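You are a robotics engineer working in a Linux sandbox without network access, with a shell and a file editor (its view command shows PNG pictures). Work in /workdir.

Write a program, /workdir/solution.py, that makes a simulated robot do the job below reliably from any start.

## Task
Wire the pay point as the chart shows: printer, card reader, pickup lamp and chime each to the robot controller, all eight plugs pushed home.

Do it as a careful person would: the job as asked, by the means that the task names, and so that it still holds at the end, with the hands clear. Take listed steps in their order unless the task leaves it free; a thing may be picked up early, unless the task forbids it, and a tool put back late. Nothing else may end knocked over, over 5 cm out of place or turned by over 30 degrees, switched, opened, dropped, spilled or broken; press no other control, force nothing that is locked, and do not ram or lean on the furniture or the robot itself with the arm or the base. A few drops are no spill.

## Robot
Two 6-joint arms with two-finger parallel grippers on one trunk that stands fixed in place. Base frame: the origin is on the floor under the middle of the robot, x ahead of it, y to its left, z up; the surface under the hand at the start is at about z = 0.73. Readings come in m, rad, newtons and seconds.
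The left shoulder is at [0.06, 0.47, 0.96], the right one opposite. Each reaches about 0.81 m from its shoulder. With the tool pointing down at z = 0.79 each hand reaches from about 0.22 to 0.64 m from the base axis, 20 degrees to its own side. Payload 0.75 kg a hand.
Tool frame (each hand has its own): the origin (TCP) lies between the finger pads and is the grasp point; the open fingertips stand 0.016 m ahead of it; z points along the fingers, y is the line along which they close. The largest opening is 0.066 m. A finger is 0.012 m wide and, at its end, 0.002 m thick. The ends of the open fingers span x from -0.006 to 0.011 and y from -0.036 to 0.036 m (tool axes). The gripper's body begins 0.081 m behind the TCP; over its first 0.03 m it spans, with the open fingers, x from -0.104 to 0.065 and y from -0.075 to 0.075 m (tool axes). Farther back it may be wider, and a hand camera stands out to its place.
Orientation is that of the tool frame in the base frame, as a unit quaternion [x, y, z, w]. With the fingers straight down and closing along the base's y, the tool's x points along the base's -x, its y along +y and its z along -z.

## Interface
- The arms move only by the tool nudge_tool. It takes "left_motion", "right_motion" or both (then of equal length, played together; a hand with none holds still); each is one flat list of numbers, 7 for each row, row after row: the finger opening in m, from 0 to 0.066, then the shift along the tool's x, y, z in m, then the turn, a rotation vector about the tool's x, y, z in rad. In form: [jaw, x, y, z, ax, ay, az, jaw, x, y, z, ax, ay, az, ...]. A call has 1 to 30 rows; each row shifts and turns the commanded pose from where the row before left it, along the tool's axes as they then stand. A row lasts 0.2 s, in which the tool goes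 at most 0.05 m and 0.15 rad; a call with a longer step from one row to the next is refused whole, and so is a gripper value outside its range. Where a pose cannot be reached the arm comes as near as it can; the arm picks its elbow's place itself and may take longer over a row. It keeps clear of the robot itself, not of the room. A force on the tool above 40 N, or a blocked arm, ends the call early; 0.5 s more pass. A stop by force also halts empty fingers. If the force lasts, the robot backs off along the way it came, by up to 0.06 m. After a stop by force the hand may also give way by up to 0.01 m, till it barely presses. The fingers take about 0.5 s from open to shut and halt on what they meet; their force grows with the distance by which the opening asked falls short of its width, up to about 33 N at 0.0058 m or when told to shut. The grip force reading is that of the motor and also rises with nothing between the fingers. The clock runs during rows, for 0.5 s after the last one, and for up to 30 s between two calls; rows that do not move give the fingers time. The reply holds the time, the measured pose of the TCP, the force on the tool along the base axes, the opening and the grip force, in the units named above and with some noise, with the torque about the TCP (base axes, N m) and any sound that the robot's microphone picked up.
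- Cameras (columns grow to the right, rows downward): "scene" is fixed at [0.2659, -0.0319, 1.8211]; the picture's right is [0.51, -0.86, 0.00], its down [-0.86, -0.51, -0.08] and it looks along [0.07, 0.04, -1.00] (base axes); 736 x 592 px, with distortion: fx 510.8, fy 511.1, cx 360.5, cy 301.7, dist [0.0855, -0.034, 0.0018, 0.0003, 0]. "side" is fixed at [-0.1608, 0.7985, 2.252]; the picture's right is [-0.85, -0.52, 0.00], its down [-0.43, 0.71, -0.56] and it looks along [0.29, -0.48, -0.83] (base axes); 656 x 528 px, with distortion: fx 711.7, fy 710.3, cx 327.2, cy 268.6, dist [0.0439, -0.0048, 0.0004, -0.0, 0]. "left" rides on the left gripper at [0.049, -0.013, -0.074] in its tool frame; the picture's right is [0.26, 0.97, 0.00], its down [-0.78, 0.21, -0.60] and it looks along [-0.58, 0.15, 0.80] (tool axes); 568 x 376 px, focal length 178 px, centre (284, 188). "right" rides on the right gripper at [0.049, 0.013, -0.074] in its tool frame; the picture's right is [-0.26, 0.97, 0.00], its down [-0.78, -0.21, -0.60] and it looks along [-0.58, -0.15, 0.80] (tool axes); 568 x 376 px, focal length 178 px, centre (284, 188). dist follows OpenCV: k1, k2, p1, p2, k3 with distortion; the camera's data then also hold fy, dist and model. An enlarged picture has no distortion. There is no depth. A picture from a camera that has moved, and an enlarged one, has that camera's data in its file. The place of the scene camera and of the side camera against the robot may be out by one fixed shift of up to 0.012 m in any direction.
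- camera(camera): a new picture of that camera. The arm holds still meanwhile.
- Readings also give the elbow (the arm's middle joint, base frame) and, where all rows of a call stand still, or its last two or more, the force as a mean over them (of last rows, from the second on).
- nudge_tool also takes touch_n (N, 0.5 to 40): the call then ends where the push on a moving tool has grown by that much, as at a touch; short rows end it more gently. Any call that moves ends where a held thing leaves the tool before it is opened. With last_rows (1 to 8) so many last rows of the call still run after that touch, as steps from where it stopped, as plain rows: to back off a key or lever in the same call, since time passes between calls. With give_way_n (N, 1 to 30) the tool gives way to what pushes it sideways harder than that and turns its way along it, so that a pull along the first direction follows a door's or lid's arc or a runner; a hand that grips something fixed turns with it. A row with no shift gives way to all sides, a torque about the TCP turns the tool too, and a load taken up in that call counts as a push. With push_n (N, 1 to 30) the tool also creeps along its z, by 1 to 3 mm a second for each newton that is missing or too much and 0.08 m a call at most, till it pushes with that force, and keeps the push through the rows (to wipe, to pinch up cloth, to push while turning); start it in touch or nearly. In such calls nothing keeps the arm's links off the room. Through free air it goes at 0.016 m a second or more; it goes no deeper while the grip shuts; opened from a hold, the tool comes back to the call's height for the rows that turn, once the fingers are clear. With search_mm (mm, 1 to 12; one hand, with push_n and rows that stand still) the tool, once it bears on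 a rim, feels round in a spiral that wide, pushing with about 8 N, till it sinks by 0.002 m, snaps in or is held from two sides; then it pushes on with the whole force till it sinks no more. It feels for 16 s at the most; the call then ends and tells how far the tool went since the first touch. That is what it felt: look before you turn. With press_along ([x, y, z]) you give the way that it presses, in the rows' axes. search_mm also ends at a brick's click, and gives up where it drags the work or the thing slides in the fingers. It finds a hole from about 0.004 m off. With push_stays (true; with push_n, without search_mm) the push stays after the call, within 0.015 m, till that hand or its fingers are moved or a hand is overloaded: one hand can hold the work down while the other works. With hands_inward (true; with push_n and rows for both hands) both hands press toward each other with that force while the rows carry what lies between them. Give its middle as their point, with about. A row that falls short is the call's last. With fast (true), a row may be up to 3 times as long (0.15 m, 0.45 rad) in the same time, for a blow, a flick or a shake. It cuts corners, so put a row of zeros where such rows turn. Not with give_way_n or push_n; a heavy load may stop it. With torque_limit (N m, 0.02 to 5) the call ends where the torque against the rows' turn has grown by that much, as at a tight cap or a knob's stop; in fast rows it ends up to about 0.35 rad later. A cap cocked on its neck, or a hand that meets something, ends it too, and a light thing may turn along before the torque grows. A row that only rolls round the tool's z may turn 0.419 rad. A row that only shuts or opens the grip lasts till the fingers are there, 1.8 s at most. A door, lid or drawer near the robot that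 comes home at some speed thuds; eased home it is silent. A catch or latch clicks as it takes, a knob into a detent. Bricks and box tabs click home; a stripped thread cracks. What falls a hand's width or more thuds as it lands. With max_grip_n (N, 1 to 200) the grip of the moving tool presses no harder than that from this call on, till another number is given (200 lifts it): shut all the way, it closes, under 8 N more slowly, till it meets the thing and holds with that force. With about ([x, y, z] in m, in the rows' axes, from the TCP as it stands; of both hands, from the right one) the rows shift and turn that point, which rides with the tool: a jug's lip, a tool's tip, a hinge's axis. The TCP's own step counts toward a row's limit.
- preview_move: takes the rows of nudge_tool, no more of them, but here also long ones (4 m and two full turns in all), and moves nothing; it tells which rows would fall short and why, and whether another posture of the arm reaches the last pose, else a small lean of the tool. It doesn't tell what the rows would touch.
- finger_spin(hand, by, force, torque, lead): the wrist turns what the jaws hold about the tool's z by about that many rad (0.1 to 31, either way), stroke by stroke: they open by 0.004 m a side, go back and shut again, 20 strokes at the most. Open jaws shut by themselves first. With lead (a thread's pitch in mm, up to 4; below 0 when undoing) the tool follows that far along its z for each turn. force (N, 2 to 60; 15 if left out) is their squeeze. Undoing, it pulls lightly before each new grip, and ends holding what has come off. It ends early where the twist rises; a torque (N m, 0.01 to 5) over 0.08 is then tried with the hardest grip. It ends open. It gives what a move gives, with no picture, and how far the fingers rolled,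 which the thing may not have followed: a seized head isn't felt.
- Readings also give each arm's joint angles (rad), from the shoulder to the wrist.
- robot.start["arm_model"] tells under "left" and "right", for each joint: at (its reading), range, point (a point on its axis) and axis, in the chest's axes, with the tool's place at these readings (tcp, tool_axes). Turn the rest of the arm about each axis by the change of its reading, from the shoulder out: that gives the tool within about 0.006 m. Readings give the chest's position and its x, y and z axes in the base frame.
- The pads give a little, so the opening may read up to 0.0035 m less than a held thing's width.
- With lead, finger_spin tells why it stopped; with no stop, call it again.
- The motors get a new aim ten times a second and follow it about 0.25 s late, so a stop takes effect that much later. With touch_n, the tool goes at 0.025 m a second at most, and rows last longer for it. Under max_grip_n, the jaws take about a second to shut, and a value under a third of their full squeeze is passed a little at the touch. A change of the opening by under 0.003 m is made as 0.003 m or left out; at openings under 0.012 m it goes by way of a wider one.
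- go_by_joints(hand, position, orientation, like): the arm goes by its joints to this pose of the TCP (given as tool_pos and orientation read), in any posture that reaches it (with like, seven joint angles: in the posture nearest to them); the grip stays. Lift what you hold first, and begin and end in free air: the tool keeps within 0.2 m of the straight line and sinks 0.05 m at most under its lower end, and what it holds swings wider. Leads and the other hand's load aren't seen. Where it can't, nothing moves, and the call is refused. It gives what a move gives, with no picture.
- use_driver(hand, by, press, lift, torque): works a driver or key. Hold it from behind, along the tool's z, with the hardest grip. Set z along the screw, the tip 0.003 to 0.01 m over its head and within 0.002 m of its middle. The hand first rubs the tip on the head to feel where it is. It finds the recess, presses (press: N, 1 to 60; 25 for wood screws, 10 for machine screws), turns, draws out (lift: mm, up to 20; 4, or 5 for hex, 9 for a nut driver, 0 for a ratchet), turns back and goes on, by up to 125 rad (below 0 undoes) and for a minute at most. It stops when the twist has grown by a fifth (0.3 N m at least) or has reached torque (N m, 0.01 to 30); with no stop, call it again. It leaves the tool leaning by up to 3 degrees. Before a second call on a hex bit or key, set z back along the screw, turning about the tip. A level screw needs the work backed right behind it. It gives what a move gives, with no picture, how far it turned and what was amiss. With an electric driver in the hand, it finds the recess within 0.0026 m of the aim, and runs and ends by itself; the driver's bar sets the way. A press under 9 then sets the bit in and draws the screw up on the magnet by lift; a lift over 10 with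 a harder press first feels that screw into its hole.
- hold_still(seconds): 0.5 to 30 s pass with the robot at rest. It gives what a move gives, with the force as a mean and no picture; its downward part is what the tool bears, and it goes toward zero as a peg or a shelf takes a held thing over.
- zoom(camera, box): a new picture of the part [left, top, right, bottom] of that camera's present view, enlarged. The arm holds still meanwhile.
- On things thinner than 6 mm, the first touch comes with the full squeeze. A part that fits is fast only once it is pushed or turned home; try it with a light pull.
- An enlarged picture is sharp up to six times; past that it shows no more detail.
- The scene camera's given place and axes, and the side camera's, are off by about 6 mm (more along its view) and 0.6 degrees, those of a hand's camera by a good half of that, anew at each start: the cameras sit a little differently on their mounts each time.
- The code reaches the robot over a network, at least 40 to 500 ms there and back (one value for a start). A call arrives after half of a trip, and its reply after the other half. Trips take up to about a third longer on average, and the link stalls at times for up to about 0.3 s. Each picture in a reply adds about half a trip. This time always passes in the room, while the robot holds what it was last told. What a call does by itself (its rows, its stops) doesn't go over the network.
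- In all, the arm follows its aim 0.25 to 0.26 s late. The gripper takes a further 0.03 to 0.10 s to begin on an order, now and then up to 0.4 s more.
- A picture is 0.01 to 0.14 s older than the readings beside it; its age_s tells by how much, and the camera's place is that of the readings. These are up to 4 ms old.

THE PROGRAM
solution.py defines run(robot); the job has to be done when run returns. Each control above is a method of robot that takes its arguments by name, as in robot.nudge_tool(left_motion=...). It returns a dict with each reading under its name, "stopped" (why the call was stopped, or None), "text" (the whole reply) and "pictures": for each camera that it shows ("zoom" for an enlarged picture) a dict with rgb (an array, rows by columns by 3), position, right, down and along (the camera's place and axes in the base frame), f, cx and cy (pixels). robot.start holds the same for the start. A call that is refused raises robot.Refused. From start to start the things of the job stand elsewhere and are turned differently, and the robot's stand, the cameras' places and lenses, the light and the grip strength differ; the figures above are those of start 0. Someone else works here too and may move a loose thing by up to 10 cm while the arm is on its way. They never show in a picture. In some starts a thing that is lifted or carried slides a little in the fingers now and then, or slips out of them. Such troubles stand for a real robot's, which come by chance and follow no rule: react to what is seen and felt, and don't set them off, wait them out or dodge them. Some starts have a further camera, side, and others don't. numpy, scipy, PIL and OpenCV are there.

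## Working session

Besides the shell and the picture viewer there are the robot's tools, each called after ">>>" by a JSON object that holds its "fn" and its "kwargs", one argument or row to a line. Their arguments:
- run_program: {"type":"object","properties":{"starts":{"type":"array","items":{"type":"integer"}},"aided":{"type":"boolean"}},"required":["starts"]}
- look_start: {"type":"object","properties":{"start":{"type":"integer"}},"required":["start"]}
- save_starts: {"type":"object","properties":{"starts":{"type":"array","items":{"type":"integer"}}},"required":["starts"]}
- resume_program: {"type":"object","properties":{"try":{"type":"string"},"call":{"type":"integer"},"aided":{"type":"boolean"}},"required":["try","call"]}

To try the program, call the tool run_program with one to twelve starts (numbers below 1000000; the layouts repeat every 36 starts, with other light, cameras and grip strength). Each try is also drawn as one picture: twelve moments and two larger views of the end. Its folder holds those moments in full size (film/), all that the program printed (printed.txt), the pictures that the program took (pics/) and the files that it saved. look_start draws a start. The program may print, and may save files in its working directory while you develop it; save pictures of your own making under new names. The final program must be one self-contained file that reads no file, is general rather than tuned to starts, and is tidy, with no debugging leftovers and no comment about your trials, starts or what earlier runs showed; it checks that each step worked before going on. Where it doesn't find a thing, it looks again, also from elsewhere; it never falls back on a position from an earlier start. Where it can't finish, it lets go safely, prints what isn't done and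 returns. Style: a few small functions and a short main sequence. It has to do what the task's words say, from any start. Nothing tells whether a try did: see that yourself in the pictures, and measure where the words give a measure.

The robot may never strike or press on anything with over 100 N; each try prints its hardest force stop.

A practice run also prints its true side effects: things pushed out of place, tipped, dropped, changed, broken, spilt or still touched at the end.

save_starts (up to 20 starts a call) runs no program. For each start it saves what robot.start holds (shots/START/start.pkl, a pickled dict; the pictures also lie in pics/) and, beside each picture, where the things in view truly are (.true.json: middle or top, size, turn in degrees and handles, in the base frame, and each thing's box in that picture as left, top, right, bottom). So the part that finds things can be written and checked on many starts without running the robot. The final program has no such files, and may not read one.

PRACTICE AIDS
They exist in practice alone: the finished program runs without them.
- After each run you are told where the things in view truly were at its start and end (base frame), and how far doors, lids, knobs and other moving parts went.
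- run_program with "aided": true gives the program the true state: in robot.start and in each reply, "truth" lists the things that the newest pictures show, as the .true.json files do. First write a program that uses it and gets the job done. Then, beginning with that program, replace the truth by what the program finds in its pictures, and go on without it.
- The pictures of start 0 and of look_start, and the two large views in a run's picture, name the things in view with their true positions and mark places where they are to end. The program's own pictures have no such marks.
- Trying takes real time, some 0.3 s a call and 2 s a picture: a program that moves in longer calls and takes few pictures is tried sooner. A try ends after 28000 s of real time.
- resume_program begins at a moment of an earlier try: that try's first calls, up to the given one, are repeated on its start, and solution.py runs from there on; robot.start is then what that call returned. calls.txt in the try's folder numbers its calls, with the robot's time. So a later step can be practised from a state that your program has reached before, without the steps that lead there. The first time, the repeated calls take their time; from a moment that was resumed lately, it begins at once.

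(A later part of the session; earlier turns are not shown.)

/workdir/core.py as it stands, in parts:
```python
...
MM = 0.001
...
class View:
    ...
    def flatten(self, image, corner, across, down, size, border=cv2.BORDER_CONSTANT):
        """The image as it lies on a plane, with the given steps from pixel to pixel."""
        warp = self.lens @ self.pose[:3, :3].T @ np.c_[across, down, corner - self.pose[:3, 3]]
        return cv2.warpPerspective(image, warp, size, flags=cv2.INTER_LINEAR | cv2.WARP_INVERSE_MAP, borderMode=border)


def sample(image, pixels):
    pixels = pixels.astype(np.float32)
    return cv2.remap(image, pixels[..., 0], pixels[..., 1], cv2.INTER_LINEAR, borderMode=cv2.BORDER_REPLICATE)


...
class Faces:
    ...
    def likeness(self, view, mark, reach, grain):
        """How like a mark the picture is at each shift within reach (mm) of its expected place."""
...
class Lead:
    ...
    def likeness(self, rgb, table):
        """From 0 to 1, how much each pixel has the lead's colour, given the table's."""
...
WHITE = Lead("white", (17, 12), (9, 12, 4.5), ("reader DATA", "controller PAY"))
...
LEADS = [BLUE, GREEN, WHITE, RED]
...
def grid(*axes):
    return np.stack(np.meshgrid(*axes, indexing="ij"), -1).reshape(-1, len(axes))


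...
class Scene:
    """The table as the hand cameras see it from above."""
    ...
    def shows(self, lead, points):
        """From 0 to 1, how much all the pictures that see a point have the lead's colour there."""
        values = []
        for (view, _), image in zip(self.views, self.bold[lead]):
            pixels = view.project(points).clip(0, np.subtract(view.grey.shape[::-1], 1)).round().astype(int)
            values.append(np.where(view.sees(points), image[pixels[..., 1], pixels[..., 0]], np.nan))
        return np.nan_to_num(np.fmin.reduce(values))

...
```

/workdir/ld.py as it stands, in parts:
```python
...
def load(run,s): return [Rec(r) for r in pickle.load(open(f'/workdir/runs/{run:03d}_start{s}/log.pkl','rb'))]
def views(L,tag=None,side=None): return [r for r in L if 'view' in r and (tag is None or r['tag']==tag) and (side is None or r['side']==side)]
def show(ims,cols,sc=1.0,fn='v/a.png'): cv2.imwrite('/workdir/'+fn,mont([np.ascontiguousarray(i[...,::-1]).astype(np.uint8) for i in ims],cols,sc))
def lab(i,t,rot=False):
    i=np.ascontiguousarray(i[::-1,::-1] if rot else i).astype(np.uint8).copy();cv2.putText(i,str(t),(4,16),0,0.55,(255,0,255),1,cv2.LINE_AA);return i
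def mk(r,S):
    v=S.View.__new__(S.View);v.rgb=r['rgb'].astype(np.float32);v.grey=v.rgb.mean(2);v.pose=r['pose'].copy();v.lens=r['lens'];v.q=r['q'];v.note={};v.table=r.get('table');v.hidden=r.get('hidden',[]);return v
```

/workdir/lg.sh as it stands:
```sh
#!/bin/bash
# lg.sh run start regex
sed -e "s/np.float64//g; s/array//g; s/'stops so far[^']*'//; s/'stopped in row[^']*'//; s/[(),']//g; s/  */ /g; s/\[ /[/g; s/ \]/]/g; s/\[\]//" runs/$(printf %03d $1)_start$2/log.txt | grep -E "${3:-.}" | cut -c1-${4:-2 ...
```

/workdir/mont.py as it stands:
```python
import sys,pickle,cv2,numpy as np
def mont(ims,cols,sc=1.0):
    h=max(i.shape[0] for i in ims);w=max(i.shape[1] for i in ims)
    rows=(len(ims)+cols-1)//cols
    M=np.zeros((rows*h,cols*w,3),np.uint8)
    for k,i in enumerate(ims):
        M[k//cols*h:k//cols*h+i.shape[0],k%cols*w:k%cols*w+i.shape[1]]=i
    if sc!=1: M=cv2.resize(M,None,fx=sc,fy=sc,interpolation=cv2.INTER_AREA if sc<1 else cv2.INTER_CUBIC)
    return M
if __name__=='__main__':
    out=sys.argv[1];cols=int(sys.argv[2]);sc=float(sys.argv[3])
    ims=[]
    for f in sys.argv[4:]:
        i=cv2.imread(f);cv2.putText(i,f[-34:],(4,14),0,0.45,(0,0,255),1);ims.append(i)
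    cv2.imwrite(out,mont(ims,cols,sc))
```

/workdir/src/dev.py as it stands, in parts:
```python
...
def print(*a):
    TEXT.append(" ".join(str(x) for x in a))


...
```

```bash
cd /workdir && cat src/d_arm.py; cat src/dev.py src/dev2.py; cat t12.py; cat sh.sh; cat t10.py; cat ld.py
```

```text
# ---------------------------------------------------------------- the arms

ROW_GUESS = np.array([0.55, -0.04, 0.73])
# What an arm learns about itself, with the spread it starts from.
JOINT, ROW, MOUNT, SLACK = slice(0, 6), slice(6, 12), slice(12, 18), slice(18, 24)
SPREAD = np.r_[[0.05] * 6, 0.04, 0.08, 0.01, 0.002, 0.002, 0.03, [0.005] * 3, [0.006] * 3, [0.0008] * 3, [0.003] * 3]
# How far a joint's command can turn back before friction lets the joint follow (rad).
PLAY = np.array([0.02, 0.03, 0.025, 0.02, 0.02, 0.02])
STIFFNESS = np.array([90, 230, 220, 50, 115, 40])
OPEN = 0.066


def hand_pose(place, heading, tilt):
    """The tool with its fingers leaning by tilt from straight down toward heading."""
    return frame(place, Z * heading) @ frame(turn=Y * (np.pi - tilt))


def finger(side, jaw, length=14):
    """The wedge at a finger's end, in the tool's frame."""
    corners = np.array([corner for d in (0, length) for corner in (
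        [7.5 + 0.18 * d, 0.09 * d, 16 - d], [7.5 + 0.19 * d, 1.6 + 0.47 * d, 16 - d], [-2.55 - 0.34 * d, 0.09 * d, 16 - d])])
    return (corners * MM + Y * jaw / 2) * [1, side, 1]


def fit_fingers(view, mount):
    """The shift of the camera on the hand that puts the open fingers where they show, or None."""
    def edges(shift):
        view.pose = frame(shift) @ mount
        points, normals = map(np.concatenate, zip(*(outline(view, finger(side, OPEN), np.eye(4), 80) for side in (-1, 1))))
        return points[points[:, 2] > 0.003], normals[points[:, 2] > 0.003]

    light = np.minimum(cv2.GaussianBlur(view.grey, (0, 0), 1), np.median(view.grey[:100]))
    soft, (points, normals) = cv2.GaussianBlur(light, (0, 0), 3), edges(np.zeros(3))
    shifts = np.mgrid[-16:17, -16:17, -16:17].reshape(3, -1).T[::2] * MM
    pixels = view.project(points - shifts[:, None])
    shift = shifts[(sample(soft, pixels + 4 * normals) - sample(soft, pixels - 4 * normals)).sum(1).argmax()]
    for reach in (10, 6, 3):
        points, normals = edges(shift)
        pixels, steps = view.project(points), np.arange(-reach, reach + 0.1, 0.5)
        along, strength = strongest(np.gradient(sample(light, pixels[:, None] + normals[:, None] * steps[:, None]), axis=1), steps)
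        good, pixels = (strength > 4) & view.sees(points), pixels + normals * along[:, None]

        def errors(trial):
            return ((view.project(points, frame(trial) @ mount) - pixels) * normals).sum(1)[good] * 6 / reach

        shift = estimate(errors, shift, np.eye(3) * 0.005 ** 2)[0]
    return shift if (abs(errors(shift)) < 2).sum() > 0.6 * len(points) else None


class Arm:
    """One arm with its camera. It moves in the row's frame and learns how its readings err."""
    USED = [0, 1, 3, 4, 5, 6]

    def __init__(self, robot, side, faces):
        self.robot, self.side, self.faces, self.sign = robot, side, faces, 1 if side == "left" else -1
        start, model = robot.start, robot.start["arm_model"][side]
        chest = frame(start["chest position"], Rotation.from_matrix(np.transpose(start["chest axes"])).as_rotvec())
        self.zero, self.limits = np.array(model["at"])[self.USED], np.array(model["range"])[self.USED]
        self.points = carry(chest, np.array(model["point"])[self.USED])
        self.axes = np.array(model["axis"])[self.USED] @ chest[:3, :3].T
        self.axes /= norm(self.axes, axis=1)[:, None]
        self.rest = chest @ frame(model["tcp"], Rotation.from_matrix(np.transpose(model["tool_axes"])).as_rotvec())
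        self.belief, self.cov = np.zeros(len(SPREAD)), np.diag(SPREAD ** 2)
        self.jaw, self.heard, self.table = OPEN, set(), None
        self.read(start)
        self.mount = inv(self.chain(self.q)[0]) @ View(start["pictures"][side]).pose
        self.located_at = self.q

    @property
    def middle(self):
        """Where the robot's middle is along the row."""
        return -ROW_GUESS[1] - self.belief[ROW][1]

    def chain(self, q):
        """The tool's pose in the base frame as the motors have it, and its Jacobian."""
        pose, axes, points = np.eye(4), np.empty((6, 3)), np.empty((6, 3))
        for i, (axis, point, angle) in enumerate(zip(self.axes, self.points, q - self.zero)):
            axes[i], points[i] = pose[:3, :3] @ axis, carry(pose, point)
            joint = frame(turn=axis * angle)
            joint[:3, 3] = point - joint[:3, :3] @ point
            pose = pose @ joint
        pose = pose @ self.rest
        return pose, np.r_[np.cross(axes, pose[:3, 3] - points).T, axes.T]

    def unchain(self, pose, q):
        """The joint angles near q that give this pose in the base frame, or None."""
        for _ in range(40):
            now, jacobian = self.chain(q)
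            error = (step(now, pose).reshape(2, 3) @ now[:3, :3].T).ravel()
            if abs(error).max() < 1e-5:
                return q
            change = np.linalg.solve(jacobian.T @ jacobian + 1e-6 * np.eye(6), jacobian.T @ error)
            q = q + change * min(1, 0.3 / abs(change).max())
        return None

    def tool(self, q=None, belief=None):
        """Where the tool truly is."""
        q, belief = self.q if q is None else q, self.belief if belief is None else belief
        return inv(frame(ROW_GUESS) @ offset(belief[ROW])) @ self.chain(q + belief[JOINT])[0] @ offset(belief[SLACK])

    def eye(self, q=None, belief=None):
        belief = self.belief if belief is None else belief
        return self.tool(q, belief) @ offset(belief[MOUNT]) @ self.mount

    def joints(self, pose):
        """The joint angles, with the wrist bent the usual way, that truly put the tool at pose, or None."""
        target = frame(ROW_GUESS) @ offset(self.belief[ROW]) @ pose @ inv(offset(self.belief[SLACK]))
        q = self.unchain(target, np.array([0.7, 0.4, 1.8, 0, 0.9, 0.7]))
        if q is None:
            return None
        if q[4] < 0:
            q = q + [0, 0, 0, np.pi, -2 * q[4], np.pi]
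        q = (q - self.belief[JOINT] + np.pi) % (2 * np.pi) - np.pi
        return q if ((q > self.limits[:, 0] + 0.06) & (q < self.limits[:, 1] - 0.06)).all() else None

    def read(self, reply):
        def reading(name):
            return np.array(reply[f"{self.side}_{name}"])

        q = reading("joint angles")[self.USED]
        pose, jacobian = self.chain(q)
        miss = step(pose, frame(reading("tool_pos"), Rotation.from_quat(reading("orientation")).as_rotvec()))
        weights = np.r_[[1 / 0.0001] * 3, [1 / 0.001] * 3]
        rows = np.r_[jacobian * weights[:, None], np.eye(6) / 0.0008]
        self.q = q + np.linalg.lstsq(rows, np.r_[(miss.reshape(2, 3) @ pose[:3, :3].T).ravel() * weights, [0] * 6], rcond=None)[0]
        self.width, self.wrench, self.reply = float(reading("width")), np.r_[reading("ft_force"), reading("torque")], reply

    def play(self, path, **options):
        """Shifts the command as the tool would move through these joint angles; False if it was stopped."""
        poses = [self.chain(q)[0] for q in [self.q, *path]]
        rows = [[self.jaw, *step(a, b)] for a, b in zip(poses, poses[1:])]
        for first in range(0, len(rows), 30):
            motion = {f"{self.side}_motion": np.ravel(rows[first:first + 30]).tolist()}
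            try:
                self.read(self.robot.nudge_tool(**motion, **options))
            except self.robot.Refused as refusal:
                raise Trouble(f"a move was refused: {refusal}")
            self.heard.update(sound for sound in ("snap", "pop") if sound in self.reply["text"])
            if self.reply["stopped"]:
                return False
        return True

    def glide(self, goal, stride=0.035, rest=1):
        """Takes the tool along a straight line toward these joint angles. Friction may leave it short."""
        start, end = self.chain(self.q)[0][:3, 3], self.chain(goal)[0][:3, 3]
        turn = abs(goal - self.q)
        path = []
        count = int(max(norm(end - start), (turn.sum() + turn[3:].max()) / 7.5, turn.sum() / 3.8 * (stride > 0.02)) / stride) + 1
        for share in np.arange(1, count + 1) / count:
            q = self.q + (goal - self.q) * share
            for _ in range(3):
                pose, jacobian = self.chain(q)
                arm, miss = jacobian[:3, :3], start + (end - start) * share - pose[:3, 3]
                q[:3] += np.linalg.solve(arm.T @ arm + 1e-3 * np.eye(3), arm.T @ miss)
            path.append(q)
        if not self.play(path + path[-1:] * rest):
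            raise Trouble(f"the {self.side} hand was stopped: {self.reply['stopped']}")

    def angles(self, pose):
        q = self.joints(pose)
        if q is None:
            raise Trouble(f"the {self.side} hand cannot reach {pose[:3, 3].round(2)}")
        return q

    def go(self, pose, stride=0.035):
        """Moves through free air to about pose, or nearer the middle of its range if that suits the arm ill."""
        ease = np.array([-0.12, self.middle + 0.22 * self.sign, pose[2, 3]]) - pose[:3, 3]
        for _ in range(10):
            goal = self.joints(pose)
            if goal is not None and goal[2] > 0.35 and goal[4] > 0.18:
                break
            pose = frame(0.01 * ease / norm(ease)) @ pose
        goal = self.angles(pose)
        for _ in range(3):
            self.glide(goal, stride)
            if norm((self.tool() - pose)[:3, 3]) < 0.008:
                break

    def senses(self, pose, way):
        """The sense in which each joint turns as the tool comes to pose along way."""
        return np.where(self.angles(pose) > self.angles(frame(-0.01 * way) @ pose), 1, -1)

    def near(self, pose, short, stride=0.02):
        """Moves to pose but for this share of each joint's play, so that no joint will have to turn back."""
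        self.glide(self.angles(pose) - short * PLAY, stride)

    def press(self, pose, force, point):
        """Bends the soft joints so that the tool, once at pose, pushes with just this force through point."""
        axes = offset(self.belief[ROW])[:3, :3]
        wrench = np.r_[axes @ force, axes @ np.cross(point - self.tool()[:3, 3], force)]
        torques = self.chain(self.q + self.belief[JOINT])[1].T @ wrench + self.chain(self.q)[1].T @ self.wrench
        self.glide(self.angles(pose) + torques / STIFFNESS, 0.004, 3)

    def grip(self, jaw, **options):
        self.jaw = jaw
        self.play([self.q] * 3, **options)

    def look(self, point, times):
        """A picture round a point, enlarged so many times."""
        whole = View(self.robot.start["pictures"][self.side])
        size = np.array(whole.grey.shape[::-1])
        half = size / times / 2
        middle = np.clip(whole.project(point, self.eye()), half, size - half)
        box = np.r_[middle - half, middle + half].round().astype(int).tolist()
        view = View(self.robot.zoom(camera=self.side, box=box)["pictures"]["zoom"])
        q = self.unchain(view.pose @ inv(self.mount), self.q)
        view.q = self.q if q is None else q
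        view.pose, view.table = self.eye(view.q), self.table
        view.hidden = [carry(self.tool(view.q), finger(side, self.width + 0.001, 75)) for side in (-self.sign, self.sign)]
        return view

    def find_fingers(self):
        """Learns how the camera sits on the hand from the outline of the open fingers."""
        self.grip(OPEN)
        view = self.look(carry(self.tool(), Z * 0.012), 2.3)
        self.mount = inv(self.chain(self.q)[0]) @ self.chain(view.q)[0] @ self.mount
        self.table = np.median(view.rgb[:len(view.rgb) // 3].reshape(-1, 3), 0)
        shift = fit_fingers(view, self.mount)
        if shift is not None:
            self.belief[MOUNT][:3] = shift
            self.cov[MOUNT, MOUNT] = np.diag(np.r_[[0.0002] * 3, [0.006] * 3] ** 2)
        return shift is not None

    def locate(self, view):
        """Corrects the belief by the lettering in a picture; False if too little of it shows."""
        keep = np.ones(len(SPREAD))
        keep[SLACK] = np.exp(-norm(view.q - self.located_at) / 0.5)
        mean, cov = self.belief * keep, self.cov * np.outer(keep, keep) + np.diag(SPREAD ** 2 * (1.01 - keep ** 2) * (np.arange(24) >= 18))

        def fit(found, noise, guess):
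            result = estimate(lambda b: (view.project(found[:, :3], self.eye(view.q, b)) - found[:, 3:]).ravel() / noise, mean, cov, guess)
            view.pose = self.eye(view.q, result[0])
            return result

        lost = self.cov[ROW, ROW][1, 1] > 0.04 ** 2
        afar = norm(view.q - self.located_at) > 0.3
        best, known = (0, []), self.eye(view.q, mean)
        middle = np.array([0, known[1, 3], 0.04])
        for scale, roll in [(s, r) for s in (0.85, 1, 1.18) for r in (-0.07, 0, 0.07)] if lost else [(1, 0)] * int(afar):
            view.pose = frame(middle, X * roll) @ frame((known[:3, 3] - middle) * scale - known[:3, 3]) @ known
            best = max(best, self.faces.search(view, (150, 60) if lost else (20, 20)), key=lambda result: result[0])
        view.pose, belief = known, mean
        if len(best[1]) >= 2:
            belief = fit(best[1], 6, mean)[0]
        for reach in (3, 1.2, 0.8):
            found = self.faces.match(view, reach)
            if len(found) < (15 if lost else 3 if afar else 1):
                view.pose = self.eye(view.q)
                return False
            belief, spread = fit(found, 0.5, belief)
        self.belief, self.cov, self.located_at = belief, spread, view.q
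        return True


import pickle, time
np.set_printoptions(precision=2, suppress=True, linewidth=200)
LOG = []
TEXT = []
say = print
def print(*a):
    TEXT.append(" ".join(str(x) for x in a))


class Spy:
    def __init__(s, robot):
        s.robot, s.start, s.Refused, s.n, s.truth = robot, robot.start, robot.Refused, 0, robot.start.get("truth")

    def __getattr__(s, name):
        def call(**k):
            r = getattr(s.robot, name)(**k)
            s.n += 1
            if r.get("truth"): s.truth = r["truth"]
            LOG.append(dict(n=s.n, call=name, args=k, reply={a: b for a, b in r.items() if a != "pictures"}))
            if r.get("stopped"): print("   STOP", s.n, r["stopped"][:110])
            h = [l for l in r["text"].split("\n") if l.startswith("heard")]
            if h: print("   HEARD", s.n, name, h)
            return r
        return call


def note(**k):
    LOG.append(k)


_look = Arm.look
def look(self, point, times, tag=""):
    tag = "survey" if times == 1.9 else tag
    v = _look(self, point, times)
    note(view=self.robot.n, tag=tag, side=self.side, jpg=cv2.imencode('.png', v.rgb.astype(np.uint8))[1], lens=v.lens, q=v.q, pose=v.pose, tool=self.tool(v.q), belief=self.belief.copy(), cov=self.cov.copy(), mount=self.mount, width=self.width, hidden=v.hidden, table=v.table, truth=self.robot.truth)
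    v.note = LOG[-1]
    return v
Arm.look = look
_locate = Arm.locate
def locate(self, v):
    before = v.pose; t = time.time()
    ok = _locate(self, v)
    d = step(self.tool(v.q), before @ inv(offset(self.belief[MOUNT]) @ self.mount))
    print("   locate", self.side, self.robot.n, ok, d[:3] * 1000, np.degrees(d[3:]), "%.1fs" % (time.time() - t))
    v.note.update(pose=v.pose, tool=self.tool(v.q), belief=self.belief.copy(), ok=ok)
    return ok
Arm.locate = locate


main = run
def run(robot):
    import traceback
    try:
        main(Spy(robot))
    except Exception:
        say(traceback.format_exc()[-600:]); print(traceback.format_exc())
    say(*[t for t in TEXT if t.startswith(("All eight", "Not plugged", "Nothing"))], sum(t.startswith("=====") for t in TEXT), "steps", sum(t.startswith("Starting") for t in TEXT), "troubles")
    pickle.dump(LOG, open("log.pkl", "wb"))
    open("log.txt", "w").write("\n".join(TEXT) + "\n")


def wrap(obj, name, after=None, before=None):
    f = getattr(obj, name) if obj else globals()[name]
    def g(*a, **k):
        if before: before(*a, **k)
        r = f(*a, **k)
        if after: after(r, *a, **k)
        return r
    if obj: setattr(obj, name, g)
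    else: globals()[name] = g

def P(p): return "None" if p is None else "(%d %d %d)" % (p[0, 3] * 1000, p[1, 3] * 1000, np.degrees(heading(p)))

def state(i, tag):
    a = i.arm
    print("  %s n%d tip" % (tag, a.robot.n), i.tip() * 1000, "rot", step(i.home, a.tool() @ i.held)[3:].round(3) * 1000, "F", a.wrench[:3], "w %.1f" % (a.width * 1000), "slip", (step(i.first, i.held) * 1000)[[0, 2, 4]].round(1))

def _fit(r, view, lead, pose, spread):
    n = getattr(view, "note", None)
    if n is not None:
        n.setdefault("fits", []).append((lead.colour, pose, spread, r[0], float(r[1])))
        if view.lens[0, 0] > 500: print("   fit", n.get("view"), lead.colour, "%.2f" % r[1], (step(pose, r[0]) * 1000).round(1))
wrap(None, "fit_plug", _fit)
wrap(None, "pinch", lambda r, a, pose: print("  pinched n%d" % a.robot.n, "miss", (a.tool() - pose)[:3, 3] * 1000, "w %.1f" % (a.width * 1000), "grip", a.reply[a.side + "_grip_force"]))
wrap(Insertion, "line_up", lambda r, i: state(i, "lined"))
wrap(Insertion, "enter", lambda r, i: state(i, "entered %s" % r))
wrap(Insertion, "lean", lambda r, i, d, f: state(i, "lean %d" % f))
wrap(Insertion, "look", lambda r, i, **k: state(i, "looked"))
T = lambda a: "n%d t%d %s" % (a.robot.n, a.reply["time_s"], a.side)
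for _n in ("plug_in", "push_again"):
    wrap(None, _n, before=lambda a, lead, plug, tilt, s, _n=_n: print("=====", _n, T(a), lead.colour, P(plug), s, "tilt %d" % np.degrees(tilt), "q", a.joints(astride(lead, home(s), tilt))))
wrap(None, "relay", before=lambda a, lead, plug, tilt, s: print("===== relay", T(a), lead.colour, P(plug), P(s), "tilt %d" % np.degrees(tilt)))
wrap(None, "tug", before=lambda a, pose, shift: print("===== tug", T(a), P(pose), shift))
wrap(Wiring, "draw_out", before=lambda w, lead, plug, *a: print("DRAW", lead.colour, P(plug)))
wrap(None, "inspect", lambda r, a, lead, s: print("  INSPECT n%d" % a.robot.n, s, None if r is None else (step(home(s), r) * 1000).round(1)))
wrap(Wiring, "survey", lambda r, w: print("SURVEY n%d" % w.arms[0].robot.n, " ".join(l.colour[0] + ":" + "".join(P(p) + "C" * w.scene.covered(l, p) for p in w.scene.plugs[l]) for l in LEADS)))
wrap(None, "calibrate", lambda r, a: print("CAL", a.side, "row", (ROW_GUESS + a.belief[ROW][:3]) * 1000, "mount", a.belief[MOUNT][:3] * 1000))
# offline planner check on the surveys of run 12
from ld import *
import core as S,sys,time,geo
from core import *
F=Faces()
def P(p): return "None" if p is None else "(%d %d %d)" % (p[0, 3] * 1000, p[1, 3] * 1000, np.degrees(heading(p)))
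S.plug_in=lambda a,l,p,t,s: print('      plug_in',a.side,P(p),s,int(np.degrees(t)))
S.relay=lambda a,l,p,t,s: print('      relay',a.side,P(p),P(s),int(np.degrees(t)))
S.tug=lambda a,p,s: print('      tug',a.side,P(p),s)
Wiring.use=lambda w,a:a;Wiring.check=lambda *a:None
for s in map(int,sys.argv[1].split(',')):
    class R_: start=geo.start(s)
    R=views(load(12,s),'survey');V=[mk(r,S) for r in R];arms=[]
    for k in (0,2):
        r=R[k];a=Arm(R_,r['side'],F);a.belief,a.cov,a.mount=r['belief'].copy(),r['cov'].copy(),r['mount'];a.located_at=r['q']+1
        for v in V[k:k+2]: v.pose=a.eye(v.q);a.locate(v)
        arms.append(a)
    w=Wiring(arms);w.scene=Scene(V);t=time.time()
    O=sorted([o for l in LEADS for o in w.options(l)],key=lambda o:o[0])
    print(s,'row y %.3f'%-arms[0].middle,'%.1fs'%(time.time()-t),*['%s %s %.2f;'%(o[1][0],o[1][1].split()[-1],o[0]) for o in O if o[0]<1.79 or o[1][0]!='free'])
    for o in O:
        if o[1][0] in('move','fetch') or o[1][0]=='free' and o[0]<1.5:
            t=time.time();print('   ',o[1],end='')
            try:o[2]()
            except Trouble as e: print(e)
            if time.time()-t>3: print('        %.1fs'%(time.time()-t))
#!/bin/bash
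# sh.sh run start : short story
./lg.sh $1 $2 '=====|SURVEY|Starting|force|pop|thud|left the|blocked|entered False' 170 | sed 's/ q \[.*//; s/Starting over with this step/!!/; s/===== //; s/controller //; s/SURVEY n[0-9]*/   /; s/ t[0-9]* / /; s/ rot .*//; s/[bgwr]: //g; s/ r:$//; s/right /R /; s/left /L /' | cut -c1-${3:-120}
# t10.py run starts [survey index] : scene model against the truth
from ld import *
import core as S,sys,time
from core import *
run=int(sys.argv[1]);ims=[]
COL=dict(blue=(0,0,255),green=(0,160,0),white=(200,0,200),red=(255,0,0))
for item in sys.argv[2].split(','):
    s,k=(list(map(int,item.split(':')))+[0])[:2]
    L=load(run,s);R=views(L,'survey')[4*k:4*k+4];V=[mk(r,S) for r in R]
    for v,r in zip(V,R): v.hidden=[carry(r['tool'],finger(sd,r['width']+0.001,75)) for sd in (-1,1)]
    if run==12:
        import geo
        class R_: start=geo.start(s)
        F=globals().setdefault('F',Faces())
        for v,r in zip(V,R):
            a=Arm(R_,r['side'],F);a.belief,a.cov,a.mount=r['belief'].copy(),r['cov'].copy(),r['mount'];a.located_at=r['q']+1;a.locate(v)
            v.hidden=[carry(a.tool(v.q),finger(sd,r['width']+0.001,75)) for sd in (-1,1)]
    t=time.time();sc=Scene(V);t1=time.time()-t
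    res=0.0015;corner=np.array([0.1,0.66,0.003]);size=(880,280)
    im=np.zeros((size[1],size[0],3),np.float32);w=np.zeros(im.shape[:2],np.float32)+1e-6
    for v,m in sc.views:
        ok=v.flatten((1-shade(v,v.hidden)).astype(np.float32),corner,-Y*res,-X*res,size)
        d=np.exp(-((corner[1]-np.arange(size[0])*res-v.pose[1,3])/0.08)**2)+1e-20
        ok=ok*d*1e20**0;ok=np.where(ok>0,ok+1e-5,0);im+=v.flatten(v.rgb,corner,-Y*res,-X*res,size)*ok[...,None];w+=ok
    im=(im/w[...,None]).clip(0,255).astype(np.uint8);px=lambda p:tuple(((corner-p)[1::-1]/res*16).round().astype(int).tolist())
    truth={(t['name'],*t['centre']):t for r in R for t in (r['truth'] or []) if 'plug' in t['name']}
    B=inv(frame(ROW_GUESS)@offset(R[-1]['belief'][ROW]));out=[]
    for lead in LEADS:
        t=time.time();C=sc.cable(lead);t2=time.time()-t
        for c in C: cv2.circle(im,px(carry(c,-X*.014)),10,(255,255,0),-1,cv2.LINE_AA,4)
        T=[t for t in truth.values() if t['name'].startswith(lead.colour) and t['centre'][2]<0.755];e=[]
        for P in sc.plugs[lead]:
            cov=sc.covered(lead,P)
            cv2.arrowedLine(im,px(carry(P,-X*.03)),px(carry(P,X*.02)),(0,0,0) if not cov else (255,0,255),1+cov,cv2.LINE_AA,4,0.3)
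            c=carry(P,X*(lead.reach-0.04)/2)
            if T:
                t=min(T,key=lambda t:norm(carry(B,t['centre'])-c));d=(c-carry(B,t['centre']))[:2]*1000
                e.append('%d,%d,%d%s'%(*d,(np.degrees(np.arctan2(P[1,0],P[0,0]))-t['yaw']-90+180)%360-180,'C'*cov+''.join(o.colour[0] for o in LEADS if cov and o is not lead and (sc.shows(o,carry(P,grid(np.arange(-26,-4,3),np.arange(-19,19,3),np.arange(-4,40,3))*MM))>0.5).sum()>5)))
        out.append('%s %d/%d %s'%(lead.colour[0],len(sc.plugs[lead]),len(T),' '.join(e)))
    print(item,*out,'%.1fs %.1fs'%(t1,t2),sep=' | ')
    ims.append(lab(im,item))
show(ims[:8],2,0.88)
import pickle,glob,numpy as np,cv2
from mont import mont
np.set_printoptions(precision=2,suppress=True,linewidth=200)
class Rec(dict):
    def __missing__(s,k):
        if k=='rgb': return cv2.imdecode(s['jpg'],1)
        raise KeyError(k)
def load(run,s): return [Rec(r) for r in pickle.load(open(f'/workdir/runs/{run:03d}_start{s}/log.pkl','rb'))]
def views(L,tag=None,side=None): return [r for r in L if 'view' in r and (tag is None or r['tag']==tag) and (side is None or r['side']==side)]
def show(ims,cols,sc=1.0,fn='v/a.png'): cv2.imwrite('/workdir/'+fn,mont([np.ascontiguousarray(i[...,::-1]).astype(np.uint8) for i in ims],cols,sc))
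def lab(i,t,rot=False):
    i=np.ascontiguousarray(i[::-1,::-1] if rot else i).astype(np.uint8).copy();cv2.putText(i,str(t),(4,16),0,0.55,(255,0,255),1,cv2.LINE_AA);return i
def mk(r,S):
    v=S.View.__new__(S.View);v.rgb=r['rgb'].astype(np.float32);v.grey=v.rgb.mean(2);v.pose=r['pose'].copy();v.lens=r['lens'];v.q=r['q'];v.note={};v.table=r.get('table');v.hidden=r.get('hidden',[]);return v
```

```bash
cd /workdir && ls runs | tr '\n' ' ' && python t10.py 14 63:0,52:0,57:0,58:0,66:0,37:0,39:0,43:0
```

```text
003_start0 004_start18 004_start24 004_start4 005_start0 005_start20 006_start0 006_start1 006_start10 006_start11 006_start12 006_start2 006_start3 006_start5 006_start6 006_start7 006_start8 006_start9 007_start0 007_start5 008_start0 008_start5 009_start0 009_start5 010_start0 010_start1 010_start2 011_start0 011_start1 011_start5 012_start16 012_start20 012_start21 012_start22 012_start27 012_start3 012_start32 012_start7 013_start0 013_start16 013_start3 013_start5 014_start37 014_start39 014_start43 014_start52 014_start56 014_start57 014_start58 014_start59 014_start63 014_start64 014_start66 014_start68 63:0 | b 2/2 -1,-3,1 -1,-2,0 | g 2/2 -2,-3,0 -2,-3,0 | w 2/2 -2,-3,0 -2,0,1 | r 2/2 -2,-5,0 -2,-4,0 | 3.1s 0.1s
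52:0 | b 2/2 9,0,0 9,0,0 | g 2/2 9,-1,0Cr 9,-2,0 | w 2/2 9,0,0 7,2,1 | r 2/2 10,-1,0 10,-2,0 | 2.9s 0.1s
57:0 | b 2/2 3,1,0 3,2,0 | g 2/2 3,1,0 4,1,0 | w 2/2 1,5,0 2,4,1 | r 2/2 4,0,0 4,2,0 | 3.5s 0.1s
58:0 | b 2/2 2,-2,0 2,-1,0 | g 2/2 1,-1,0Cb 1,-2,0 | w 2/2 3,-1,2 2,-1,0 | r 2/2 1,-3,0 1,-4,0 | 2.8s 0.1s
66:0 | b 2/2 11,1,0 10,1,0 | g 2/2 11,0,0 11,2,0 | w 2/2 10,2,0 9,2,0 | r 2/2 12,0,1 12,-1,0 | 3.5s 0.1s
37:0 | b 2/2 3,-5,0 2,-6,0 | g 2/2 3,-4,0Cb 2,-6,1 | w 2/2 4,-4,0 3,-4,-2 | r 2/2 1,-8,0 1,-7,0 | 2.8s 0.1s
39:0 | b 2/2 0,0,0 1,0,3 | g 2/2 1,0,0 1,-2,0 | w 2/2 0,1,0 0,2,1 | r 2/2 2,-2,0 1,0,11 | 3.4s 0.1s
43:0 | b 2/2 4,0,1 3,1,0 | g 2/2 2,0,0 3,0,0 | w 2/2 1,1,0 2,2,0 | r 2/2 5,-1,0 5,-2,0 | 2.9s 0.1s
```

View /workdir/v/a.png

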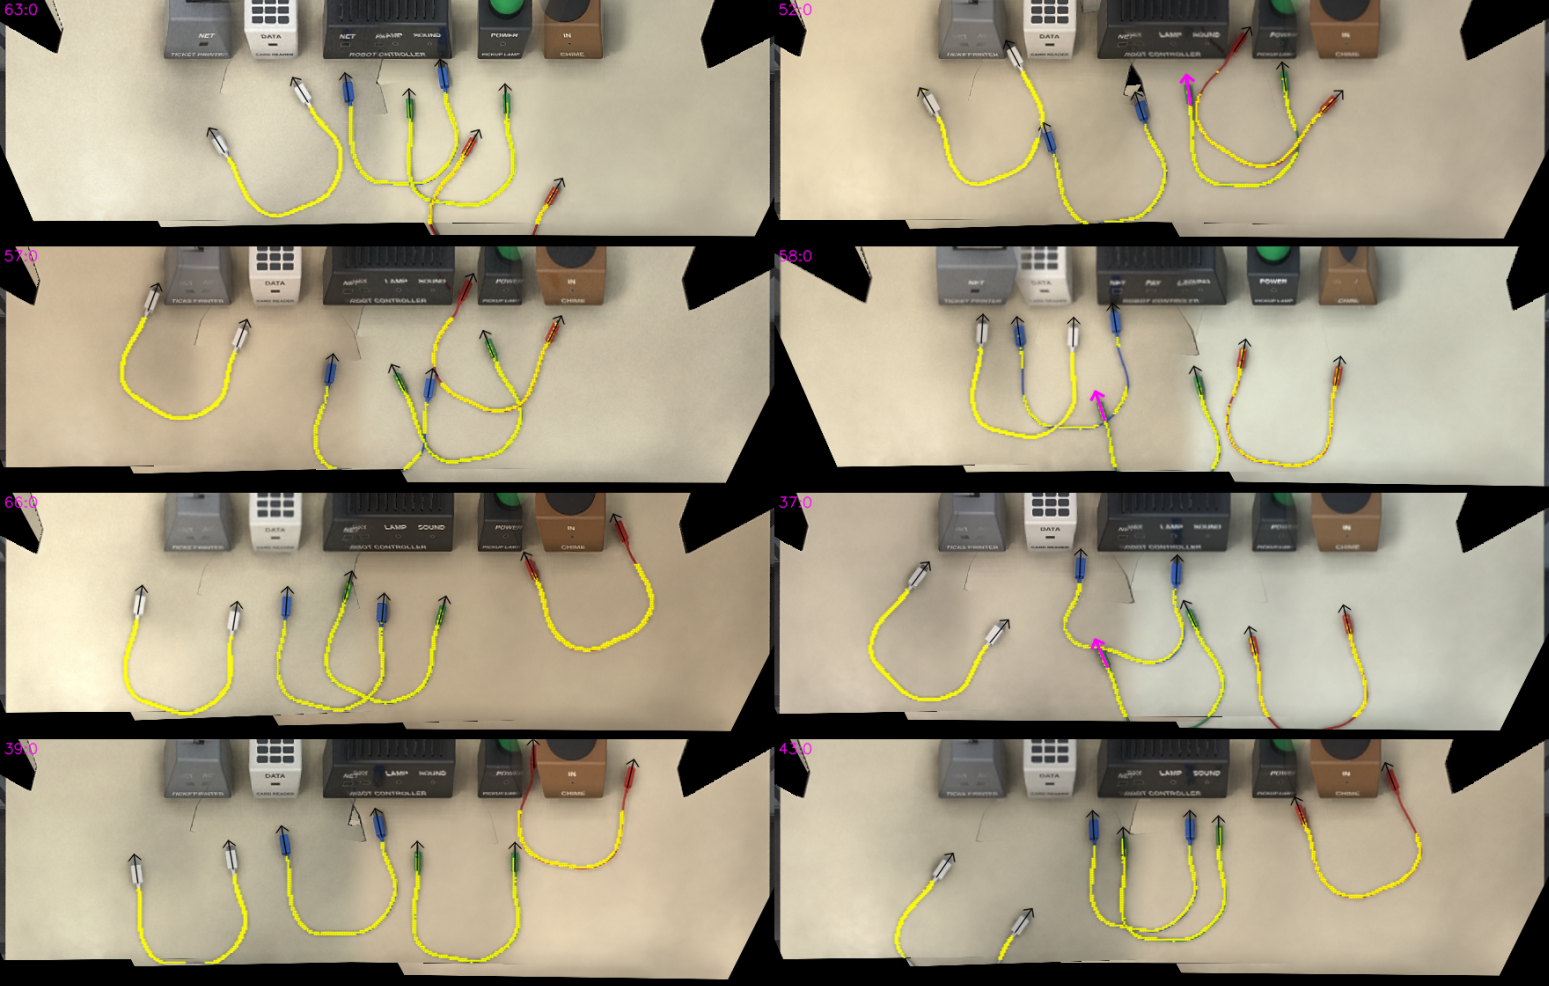

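```bash
cd /workdir && for s in 63 52 66; do echo "--- $s"; ./sh.sh 14 $s 130 | head -42; done
```

```text
--- 63
    b:-19 -92 9-43 69 8 g:-62 -200 2-70 -37 2 w:-48 151 31-134 293 32 r:-220 -287 -30-137 -146 -30
plug_in n27 L white -134 293 32 reader DATA tilt 32
    b:-19 -93 8-43 69 8 g:-71 -37 3-62 -200 3 w:-48 152 35 r:-220 -287 -30-137 -146 -30
plug_in n76 L white -48 152 35 PAY tilt 32
    b:-19 -92 9-43 69 8 g:-70 -38 4-62 -201 3 r:-220 -288 -30-137 -145 -30C
plug_in n126 R green -62 -201 3 chime IN tilt 22
    b:-43 69 8-19 -93 7 g:-72 -35 25 r:-220 -287 -30-131 -150 -22
plug_in n179 R red -220 -287 -30 lamp POWER tilt 22
    b:-43 70 8-19 -93 7 g:-72 -35 28 r:-126 -149 -24
plug_in n229 R green -72 -35 28 SOUND tilt 22
    b:-19 -93 8C-43 69 8 r:-91 -135 -8C
tug n280 R -82 -104 -170 [-0.12 0.06 0.]
    b:-46 70 22-146 -16 41 r:-86 -94 -2C
!!: there is no place to hand the blue plug over.
    b:-146 -17 40-46 70 21 r:-86 -94 -1C
relay n314 R blue -146 -17 40 -165 18 0 tilt 10
    b:-60 64 28C-161 31 52 r:-58 -87 -1C
plug_in n342 L blue -161 31 52 NET tilt 22
!!: the blue plug is not where it was seen.
    b:-60 64 29-160 29 52 r:-58 -87 0C
plug_in n358 L blue -60 64 29 printer NET tilt 22
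    b:-142 -79 -132C r:-32 -65 8C
tug n411 R -96 -74 180 [-0.12 -0.06 0.]
    b:-138 -73 -131C r:-157 -128 2
tug n435 R -120 -52 -140 [-0.04 0.06 0.]
!!: the fingers do not hold the cable alone.
    b:-137 -73 -136C r:-157 -128 2
tug n453 L -98 -2 120 [-0.12 0.06 0.]
    b:-247 -14 -138 r:-157 -128 2
plug_in n478 R red -157 -128 2 LAMP tilt 32
    b:-247 -14 -138
plug_in n523 L blue -247 -14 -138 NET tilt 22
!!: the blue plug has slid in the fingers.
    b:-74 57 -39
plug_in n562 L blue -74 57 -39 NET tilt 22
!!: the blue plug has slid in the fingers.
    b:-79 65 -30
plug_in n592 L blue -79 65 -30 NET tilt 22
!!: the blue plug has slid in the fingers.
    b:-73 64 -32
plug_in n620 L blue -73 64 -32 NET tilt 22
!!: the blue plug has slid in the fingers.
--- 52
    b:-75 39 17-127 196 18 g:-47 -44 7C-25 -207 7 w:13 256 28-66 402 30 r:-68 -293 -4337 -139 -33
tug n29 L -72 214 -160 [-0.12 0.06 0.]
    b:-76 39 18-127 196 17 g:-25 -208 7-47 -43 7C w:-64 396 7-94 302 22 r:-68 -294 -4337 -139 -33
tug n52 R -120 -70 -150 [-0.12 0. 0.]
    b:-75 39 18-127 196 18 g:-24 -207 7-47 -43 8 w:-65 396 7-94 303 22 r:-63 -98 -15-91 -264 -33
plug_in n77 L blue -127 196 18 printer NET tilt 22
    b:-77 39 -40 g:-47 -44 7-24 -207 7 w:-65 397 7-94 303 23 r:-91 -265 -33-63 -99 -15
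plug_in n127 L blue -77 39 -40 NET tilt 32
 entered False n155 tip [-0.88 -3.17 -1.67]
    g:-24 -208 7-47 -43 7 w:-64 396 6-94 302 21C r:-63 -98 -15-91 -264 -33
plug_in n193 R green -47 -43 7 SOUND tilt 22
    g:-25 -208 7 w:-64 396 6-94 302 22C r:-90 -262 -16-16 -112 -15
tug n243 R -64 -100 170 [-0.08 0. 0.]
    g:-25 -208 6 w:-65 396 6-94 302 21C r:-90 -262 -15-90 -108 -12
plug_in n266 R red -90 -108 -12 LAMP tilt 22
    g:-24 -207 7 w:-65 396 5-94 303 22C r:-90 -263 -26
plug_in n317 R green -24 -207 7 chime IN tilt 26
    w:-65 396 6-94 302 21C r:-94 -264 -26
plug_in n365 R red -94 -264 -26 lamp POWER tilt 22
    w:-65 396 6-94 302 19C
relay n407 L white -65 396 6 -95 191 0 tilt 10
    w:-95 186 -3-113 298 77C
relay n435 L white -95 186 -3 -130 26 0 tilt 22
    w:-133 22 -30-127 292 77C
plug_in n464 R white -133 22 -30 PAY tilt 38
    w:-127 292 78C
tug n513 L -126 216 110 [-0.12 -0.06 0.]
    w:-259 195 140
relay n538 L white -259 195 140 -95 191 0 tilt 10
    w:-89 147 -141
relay n568 L white -89 147 -141 -95 191 0 tilt 10
!!: the white plug is not where it was seen.
    w:-89 146 -141
relay n584 L white -89 146 -141 -95 191 0 tilt 10
!!: the white plug is not where it was seen.
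    w:-89 146 -141
tug n600 L -54 169 -140 [-0.04 0. 0.]
    w:-117 126 -126
relay n625 L white -117 126 -126 -95 191 0 tilt 10
!!: the white plug is not where it was seen.
    w:-117 127 -127
tug n644 L -90 157 -120 [0. 0.06 0.]
--- 66
    b:-90 7 -4-79 171 -4 g:-94 -94 -14-52 66 -15 w:-76 421 -9-103 260 -9 r:-18 -240 2446 -392 23
tug n28 R -72 -262 -160 [-0.08 0. 0.]
    b:-90 6 -4-79 171 -4 g:-94 -94 -14-52 65 -14 w:-77 421 -8-103 260 -8 r:-95 -239 3145 -392 22
tug n52 R -72 -445 -160 [-0.12 0. 0.]
    b:-90 7 -4-79 171 -4 g:-94 -94 -14-52 65 -14 w:-77 421 -9-103 260 -7 r:-95 -240 25-65 -405 13
plug_in n75 L blue -79 171 -4 printer NET tilt 22
    b:-93 9 -51 g:-94 -94 -15-52 65 -15 w:-77 421 -8-102 257 -9 r:-65 -406 13-95 -240 26
relay n125 L green -52 65 -15 -165 11 0 tilt 22
    b:-138 25 -56 g:-100 -94 -27-161 -6 -43 w:-77 421 -8-103 260 -8 r:-95 -239 26-65 -405 13
plug_in n155 L blue -138 25 -56 NET tilt 32
    g:-104 -92 -36-85 -31 -49 w:-76 421 -9-103 260 -8 r:-95 -240 26-65 -405 13
plug_in n211 R green -104 -92 -36 chime IN tilt 22
    w:-76 421 -8-103 260 -7 r:-65 -405 13-95 -240 26
relay n266 R red -95 -240 26 -130 -26 0 tilt 10
    w:-77 421 -9-103 260 -7 r:-100 -355 -49-127 -11 25
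plug_in n298 R red -100 -355 -49 lamp POWER tilt 22
    w:-77 421 -8-103 260 -8 r:-127 -11 24
plug_in n341 R red -127 -11 24 LAMP tilt 22
    w:-76 421 -9-103 259 -8
relay n393 L white -103 259 -8 -130 26 0 tilt 22
    w:-123 343 50-123 18 -18
plug_in n423 L white -123 343 50 reader DATA tilt 32
    w:-123 17 -19
plug_in n477 R white -123 17 -19 PAY tilt 38
   
tug n530 R -75 -62 100 [-0.12 0. 0.]
!!: the fingers do not hold the cable alone.
   
tug n553 R -73 -92 90 [-0.08 0. 0.]
!!: the fingers do not hold the cable alone.
   
tug n575 R -70 -122 90 [-0.08 0. 0.]
!!: the fingers do not hold the cable alone.
   
tug n597 R -70 -149 90 [-0.08 0. 0.]
!!: the fingers do not hold the cable alone.
   
tug n618 R -78 -62 100 [-0.12 0. 0.]
!!: the fingers do not hold the cable alone.
   
tug n641 R -70 -119 90 [-0.08 0. 0.]
!!: the fingers do not hold the cable alone.
```

```bash
cd /workdir && cat t15.py; sed -n 1,30p src/b_lettering.py
```

```text
# crops round the crossings in first surveys
from ld import *
import core as S,sys,glob,itertools
from core import *
ims=[]
for run,s in [(14,x) for x in (39,43,52,57,59,64,66,68,56,58,63,37)]+[(13,0),(13,5)]:
    L=load(run,s);R=views(L,'survey')[:4];V=[mk(r,S) for r in R];sc=Scene(V)
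    pts=grid(np.arange(-330,0,2),np.arange(-600,600,2),[3])*MM
    M={l:(sc.shows(l,pts)>0.5).reshape(165,600).astype(np.uint8) for l in LEADS}
    for a,b in itertools.combinations(LEADS,2):
        both=cv2.dilate(M[a],np.ones((2,2)))&cv2.dilate(M[b],np.ones((2,2)))
        n,_,st,c=cv2.connectedComponentsWithStats(cv2.dilate(both,np.ones((7,7))))
        for i in range(1,n):
            p=np.array([-330+2*c[i][1],-600+2*c[i][0],3])*MM
            v=min(V,key=lambda v:abs(v.pose[1,3]-p[1]))
            im=v.flatten(v.rgb,p+[0.035,0.035,0],-Y*0.0005,-X*0.0005,(140,140))
            ims.append(lab(im.clip(0,255),'%d %s%s'%(s,a.colour[0],b.colour[0])))
show(ims,10,1)


# ---------------------------------------------------------------- the devices' faces

# Text, its middle (y, z) and letter height in mm, and its ink: light (1) or dark (-1).
LABELS = [("TICKET PRINTER", 324.05, 15.65, 7.83, 1), ("NET", 323.7, 60.4, 7.82, 1),
          ("CARD READER", 191.3, 15.65, 5.76, -1), ("DATA", 191.2, 60.35, 7.85, -1),
          ("ROBOT CONTROLLER", 0, 15.7, 8.54, 1), ("NET", 78.45, 60.45, 7.82, 1), ("PAY", 26.1, 60.3, 7.82, 1),
          ("LAMP", -26.2, 60.45, 7.82, 1), ("SOUND", -78.1, 60.45, 7.54, 1),
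          ("PICKUP LAMP", -191.2, 15.65, 6.22, 1), ("POWER", -191.3, 60.35, 7.13, 1),
          ("CHIME", -317.15, 15.65, 8.56, 1), ("IN", -317.15, 60.4, 7.85, 1)]
# Advance, left edge and right edge of the letters, and kerning, where a capital is 1409 high.
TYPE = dict(A=(1479, 51, 1425), B=(1479, 137, 1386), C=(1479, 84, 1423), D=(1479, 137, 1393), E=(1366, 137, 1286),
            H=(1479, 137, 1341), I=(569, 137, 432), K=(1479, 137, 1460), L=(1251, 137, 1188), M=(1706, 137, 1569),
            N=(1479, 137, 1341), O=(1593, 84, 1507), P=(1366, 137, 1296), R=(1479, 137, 1437), S=(1366, 59, 1286),
            T=(1251, 23, 1229), U=(1479, 123, 1353), W=(1933, 2, 1931), Y=(1366, 35, 1333))
KERNING = dict(AT=-152, TA=-152, PA=-152, AY=-188)
# Place along the row, width and height (0 if round) in mm, and how light the rim and the inside look.
SOCKETS = {"printer NET": (323.8, 13.2, 9.6, 1, -0.6), "reader DATA": (191.2, 13.4, 5.8, 0, -1),
           "controller NET": (78.6, 13.2, 9.6, 1, 0), "controller PAY": (26.2, 13.6, 6.1, 1, 0),
           "controller LAMP": (-26.2, 7.1, 0, 1, 0), "controller SOUND": (-78.6, 5.1, 0, 1, 0),
           "lamp POWER": (-191.3, 7.1, 0, 1, 0), "chime IN": (-317.2, 5.1, 0, 1, -0.6)}
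SOCKET_HEIGHT = 42


def set_type(text, middle, height):
    """Each letter of a label with its middle and width."""
    pen, spans = 0, []
    for i, letter in enumerate(text):
        advance, left, right = TYPE.get(letter, (569, 0, 0))
```

```bash
cd /workdir && cp -r src src_014 && cat > t16.py <<'E'
# layering by vision against crops round the crossings
from ld import *
import core as S,sys,glob,itertools,time
from core import *
def score(sc,top,bottom):
    turns=np.linspace(0,np.pi,24,endpoint=False)
    steps=(np.c_[np.cos(turns),np.sin(turns)][:,None]*np.arange(7,14,2)[:,None]).reshape(-1,2)
    out=[]
    for view,maps in sc.views:
        sm=cv2.GaussianBlur(view.rgb,(0,0),0.7)
        upper,lower=(np.nan_to_num(maps[l]) for l in (top,bottom))
        if top is WHITE: upper=np.nan_to_num(WHITE.likeness(sm,view.table)+0*maps[top])
        px=np.argwhere((upper>0.6)&(lower<0.25)&(cv2.dilate(lower,np.ones((21,21)))>0.5))[:,::-1]
        if not len(px): out.append(0);continue
        sides=[sample(lower,px[:,None]+s*steps).reshape(len(px),24,-1).mean(-1) for s in(-1,1)]
        out.append(int((np.minimum(*sides).max(1)>0.6).sum()))
    return out
ims=[]
for run,s in [(14,x) for x in (39,43,52,57,59,64,66,68,56,58,63,37)]+[(13,0),(13,5)]:
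    L=load(run,s);R=views(L,'survey')[:4];V=[mk(r,S) for r in R];sc=Scene(V)
    pts=grid(np.arange(-330,0,2),np.arange(-600,600,2),[3])*MM
    M={l:(sc.shows(l,pts)>0.5).reshape(165,600).astype(np.uint8) for l in LEADS}
    print(s,*['%s>%s %s'%(a.colour[0],b.colour[0],r) for a,b in itertools.permutations(LEADS,2) for r in [score(sc,a,b)] if any(r)])
    for a,b in itertools.combinations(LEADS,2):
        both=cv2.dilate(M[a],np.ones((2,2)))&cv2.dilate(M[b],np.ones((2,2)))
        n,_,st,c=cv2.connectedComponentsWithStats(cv2.dilate(both,np.ones((7,7))))
        for i in range(1,n):
            p=np.array([-330+2*c[i][1],-600+2*c[i][0],3])*MM
            v=min(V,key=lambda v:abs(v.pose[1,3]-p[1]))
            im=v.flatten(v.rgb,p+[0.035,0.035,0],-Y*0.0005,-X*0.0005,(140,140))
            ims.append(lab(im.clip(0,255),'%d %s%s'%(s,a.colour[0],b.colour[0])))
show(ims,10,1)
E
python t16.py
```

```text
39 w>b [34, 9, 33, 14]
43 g>b [17, 0, 15, 0] w>b [35, 4, 26, 21]
52 w>b [25, 6, 31, 28] r>g [5, 0, 0, 0]
57 g>b [4, 0, 2, 0] w>b [23, 10, 33, 39] r>g [4, 3, 0, 0]
59 g>b [11, 8, 15, 0] w>b [31, 7, 26, 0]
64 w>b [15, 0, 31, 13]
66 b>g [15, 0, 16, 0] w>b [35, 12, 10, 14]
68 g>b [10, 5, 13, 0] w>b [19, 2, 18, 32]
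56 g>b [11, 0, 15, 0] w>b [16, 0, 19, 8]
58 g>b [2, 0, 3, 9] w>b [0, 0, 8, 16]
63 g>b [15, 9, 15, 0] w>b [51, 4, 31, 17] r>g [14, 9, 13, 0]
37 g>b [0, 0, 1, 0] w>b [26, 0, 72, 11]
0 w>b [36, 8, 24, 14] r>g [8, 6, 0, 0]
5 w>b [67, 7, 53, 16] r>g [9, 5, 6, 0]
```

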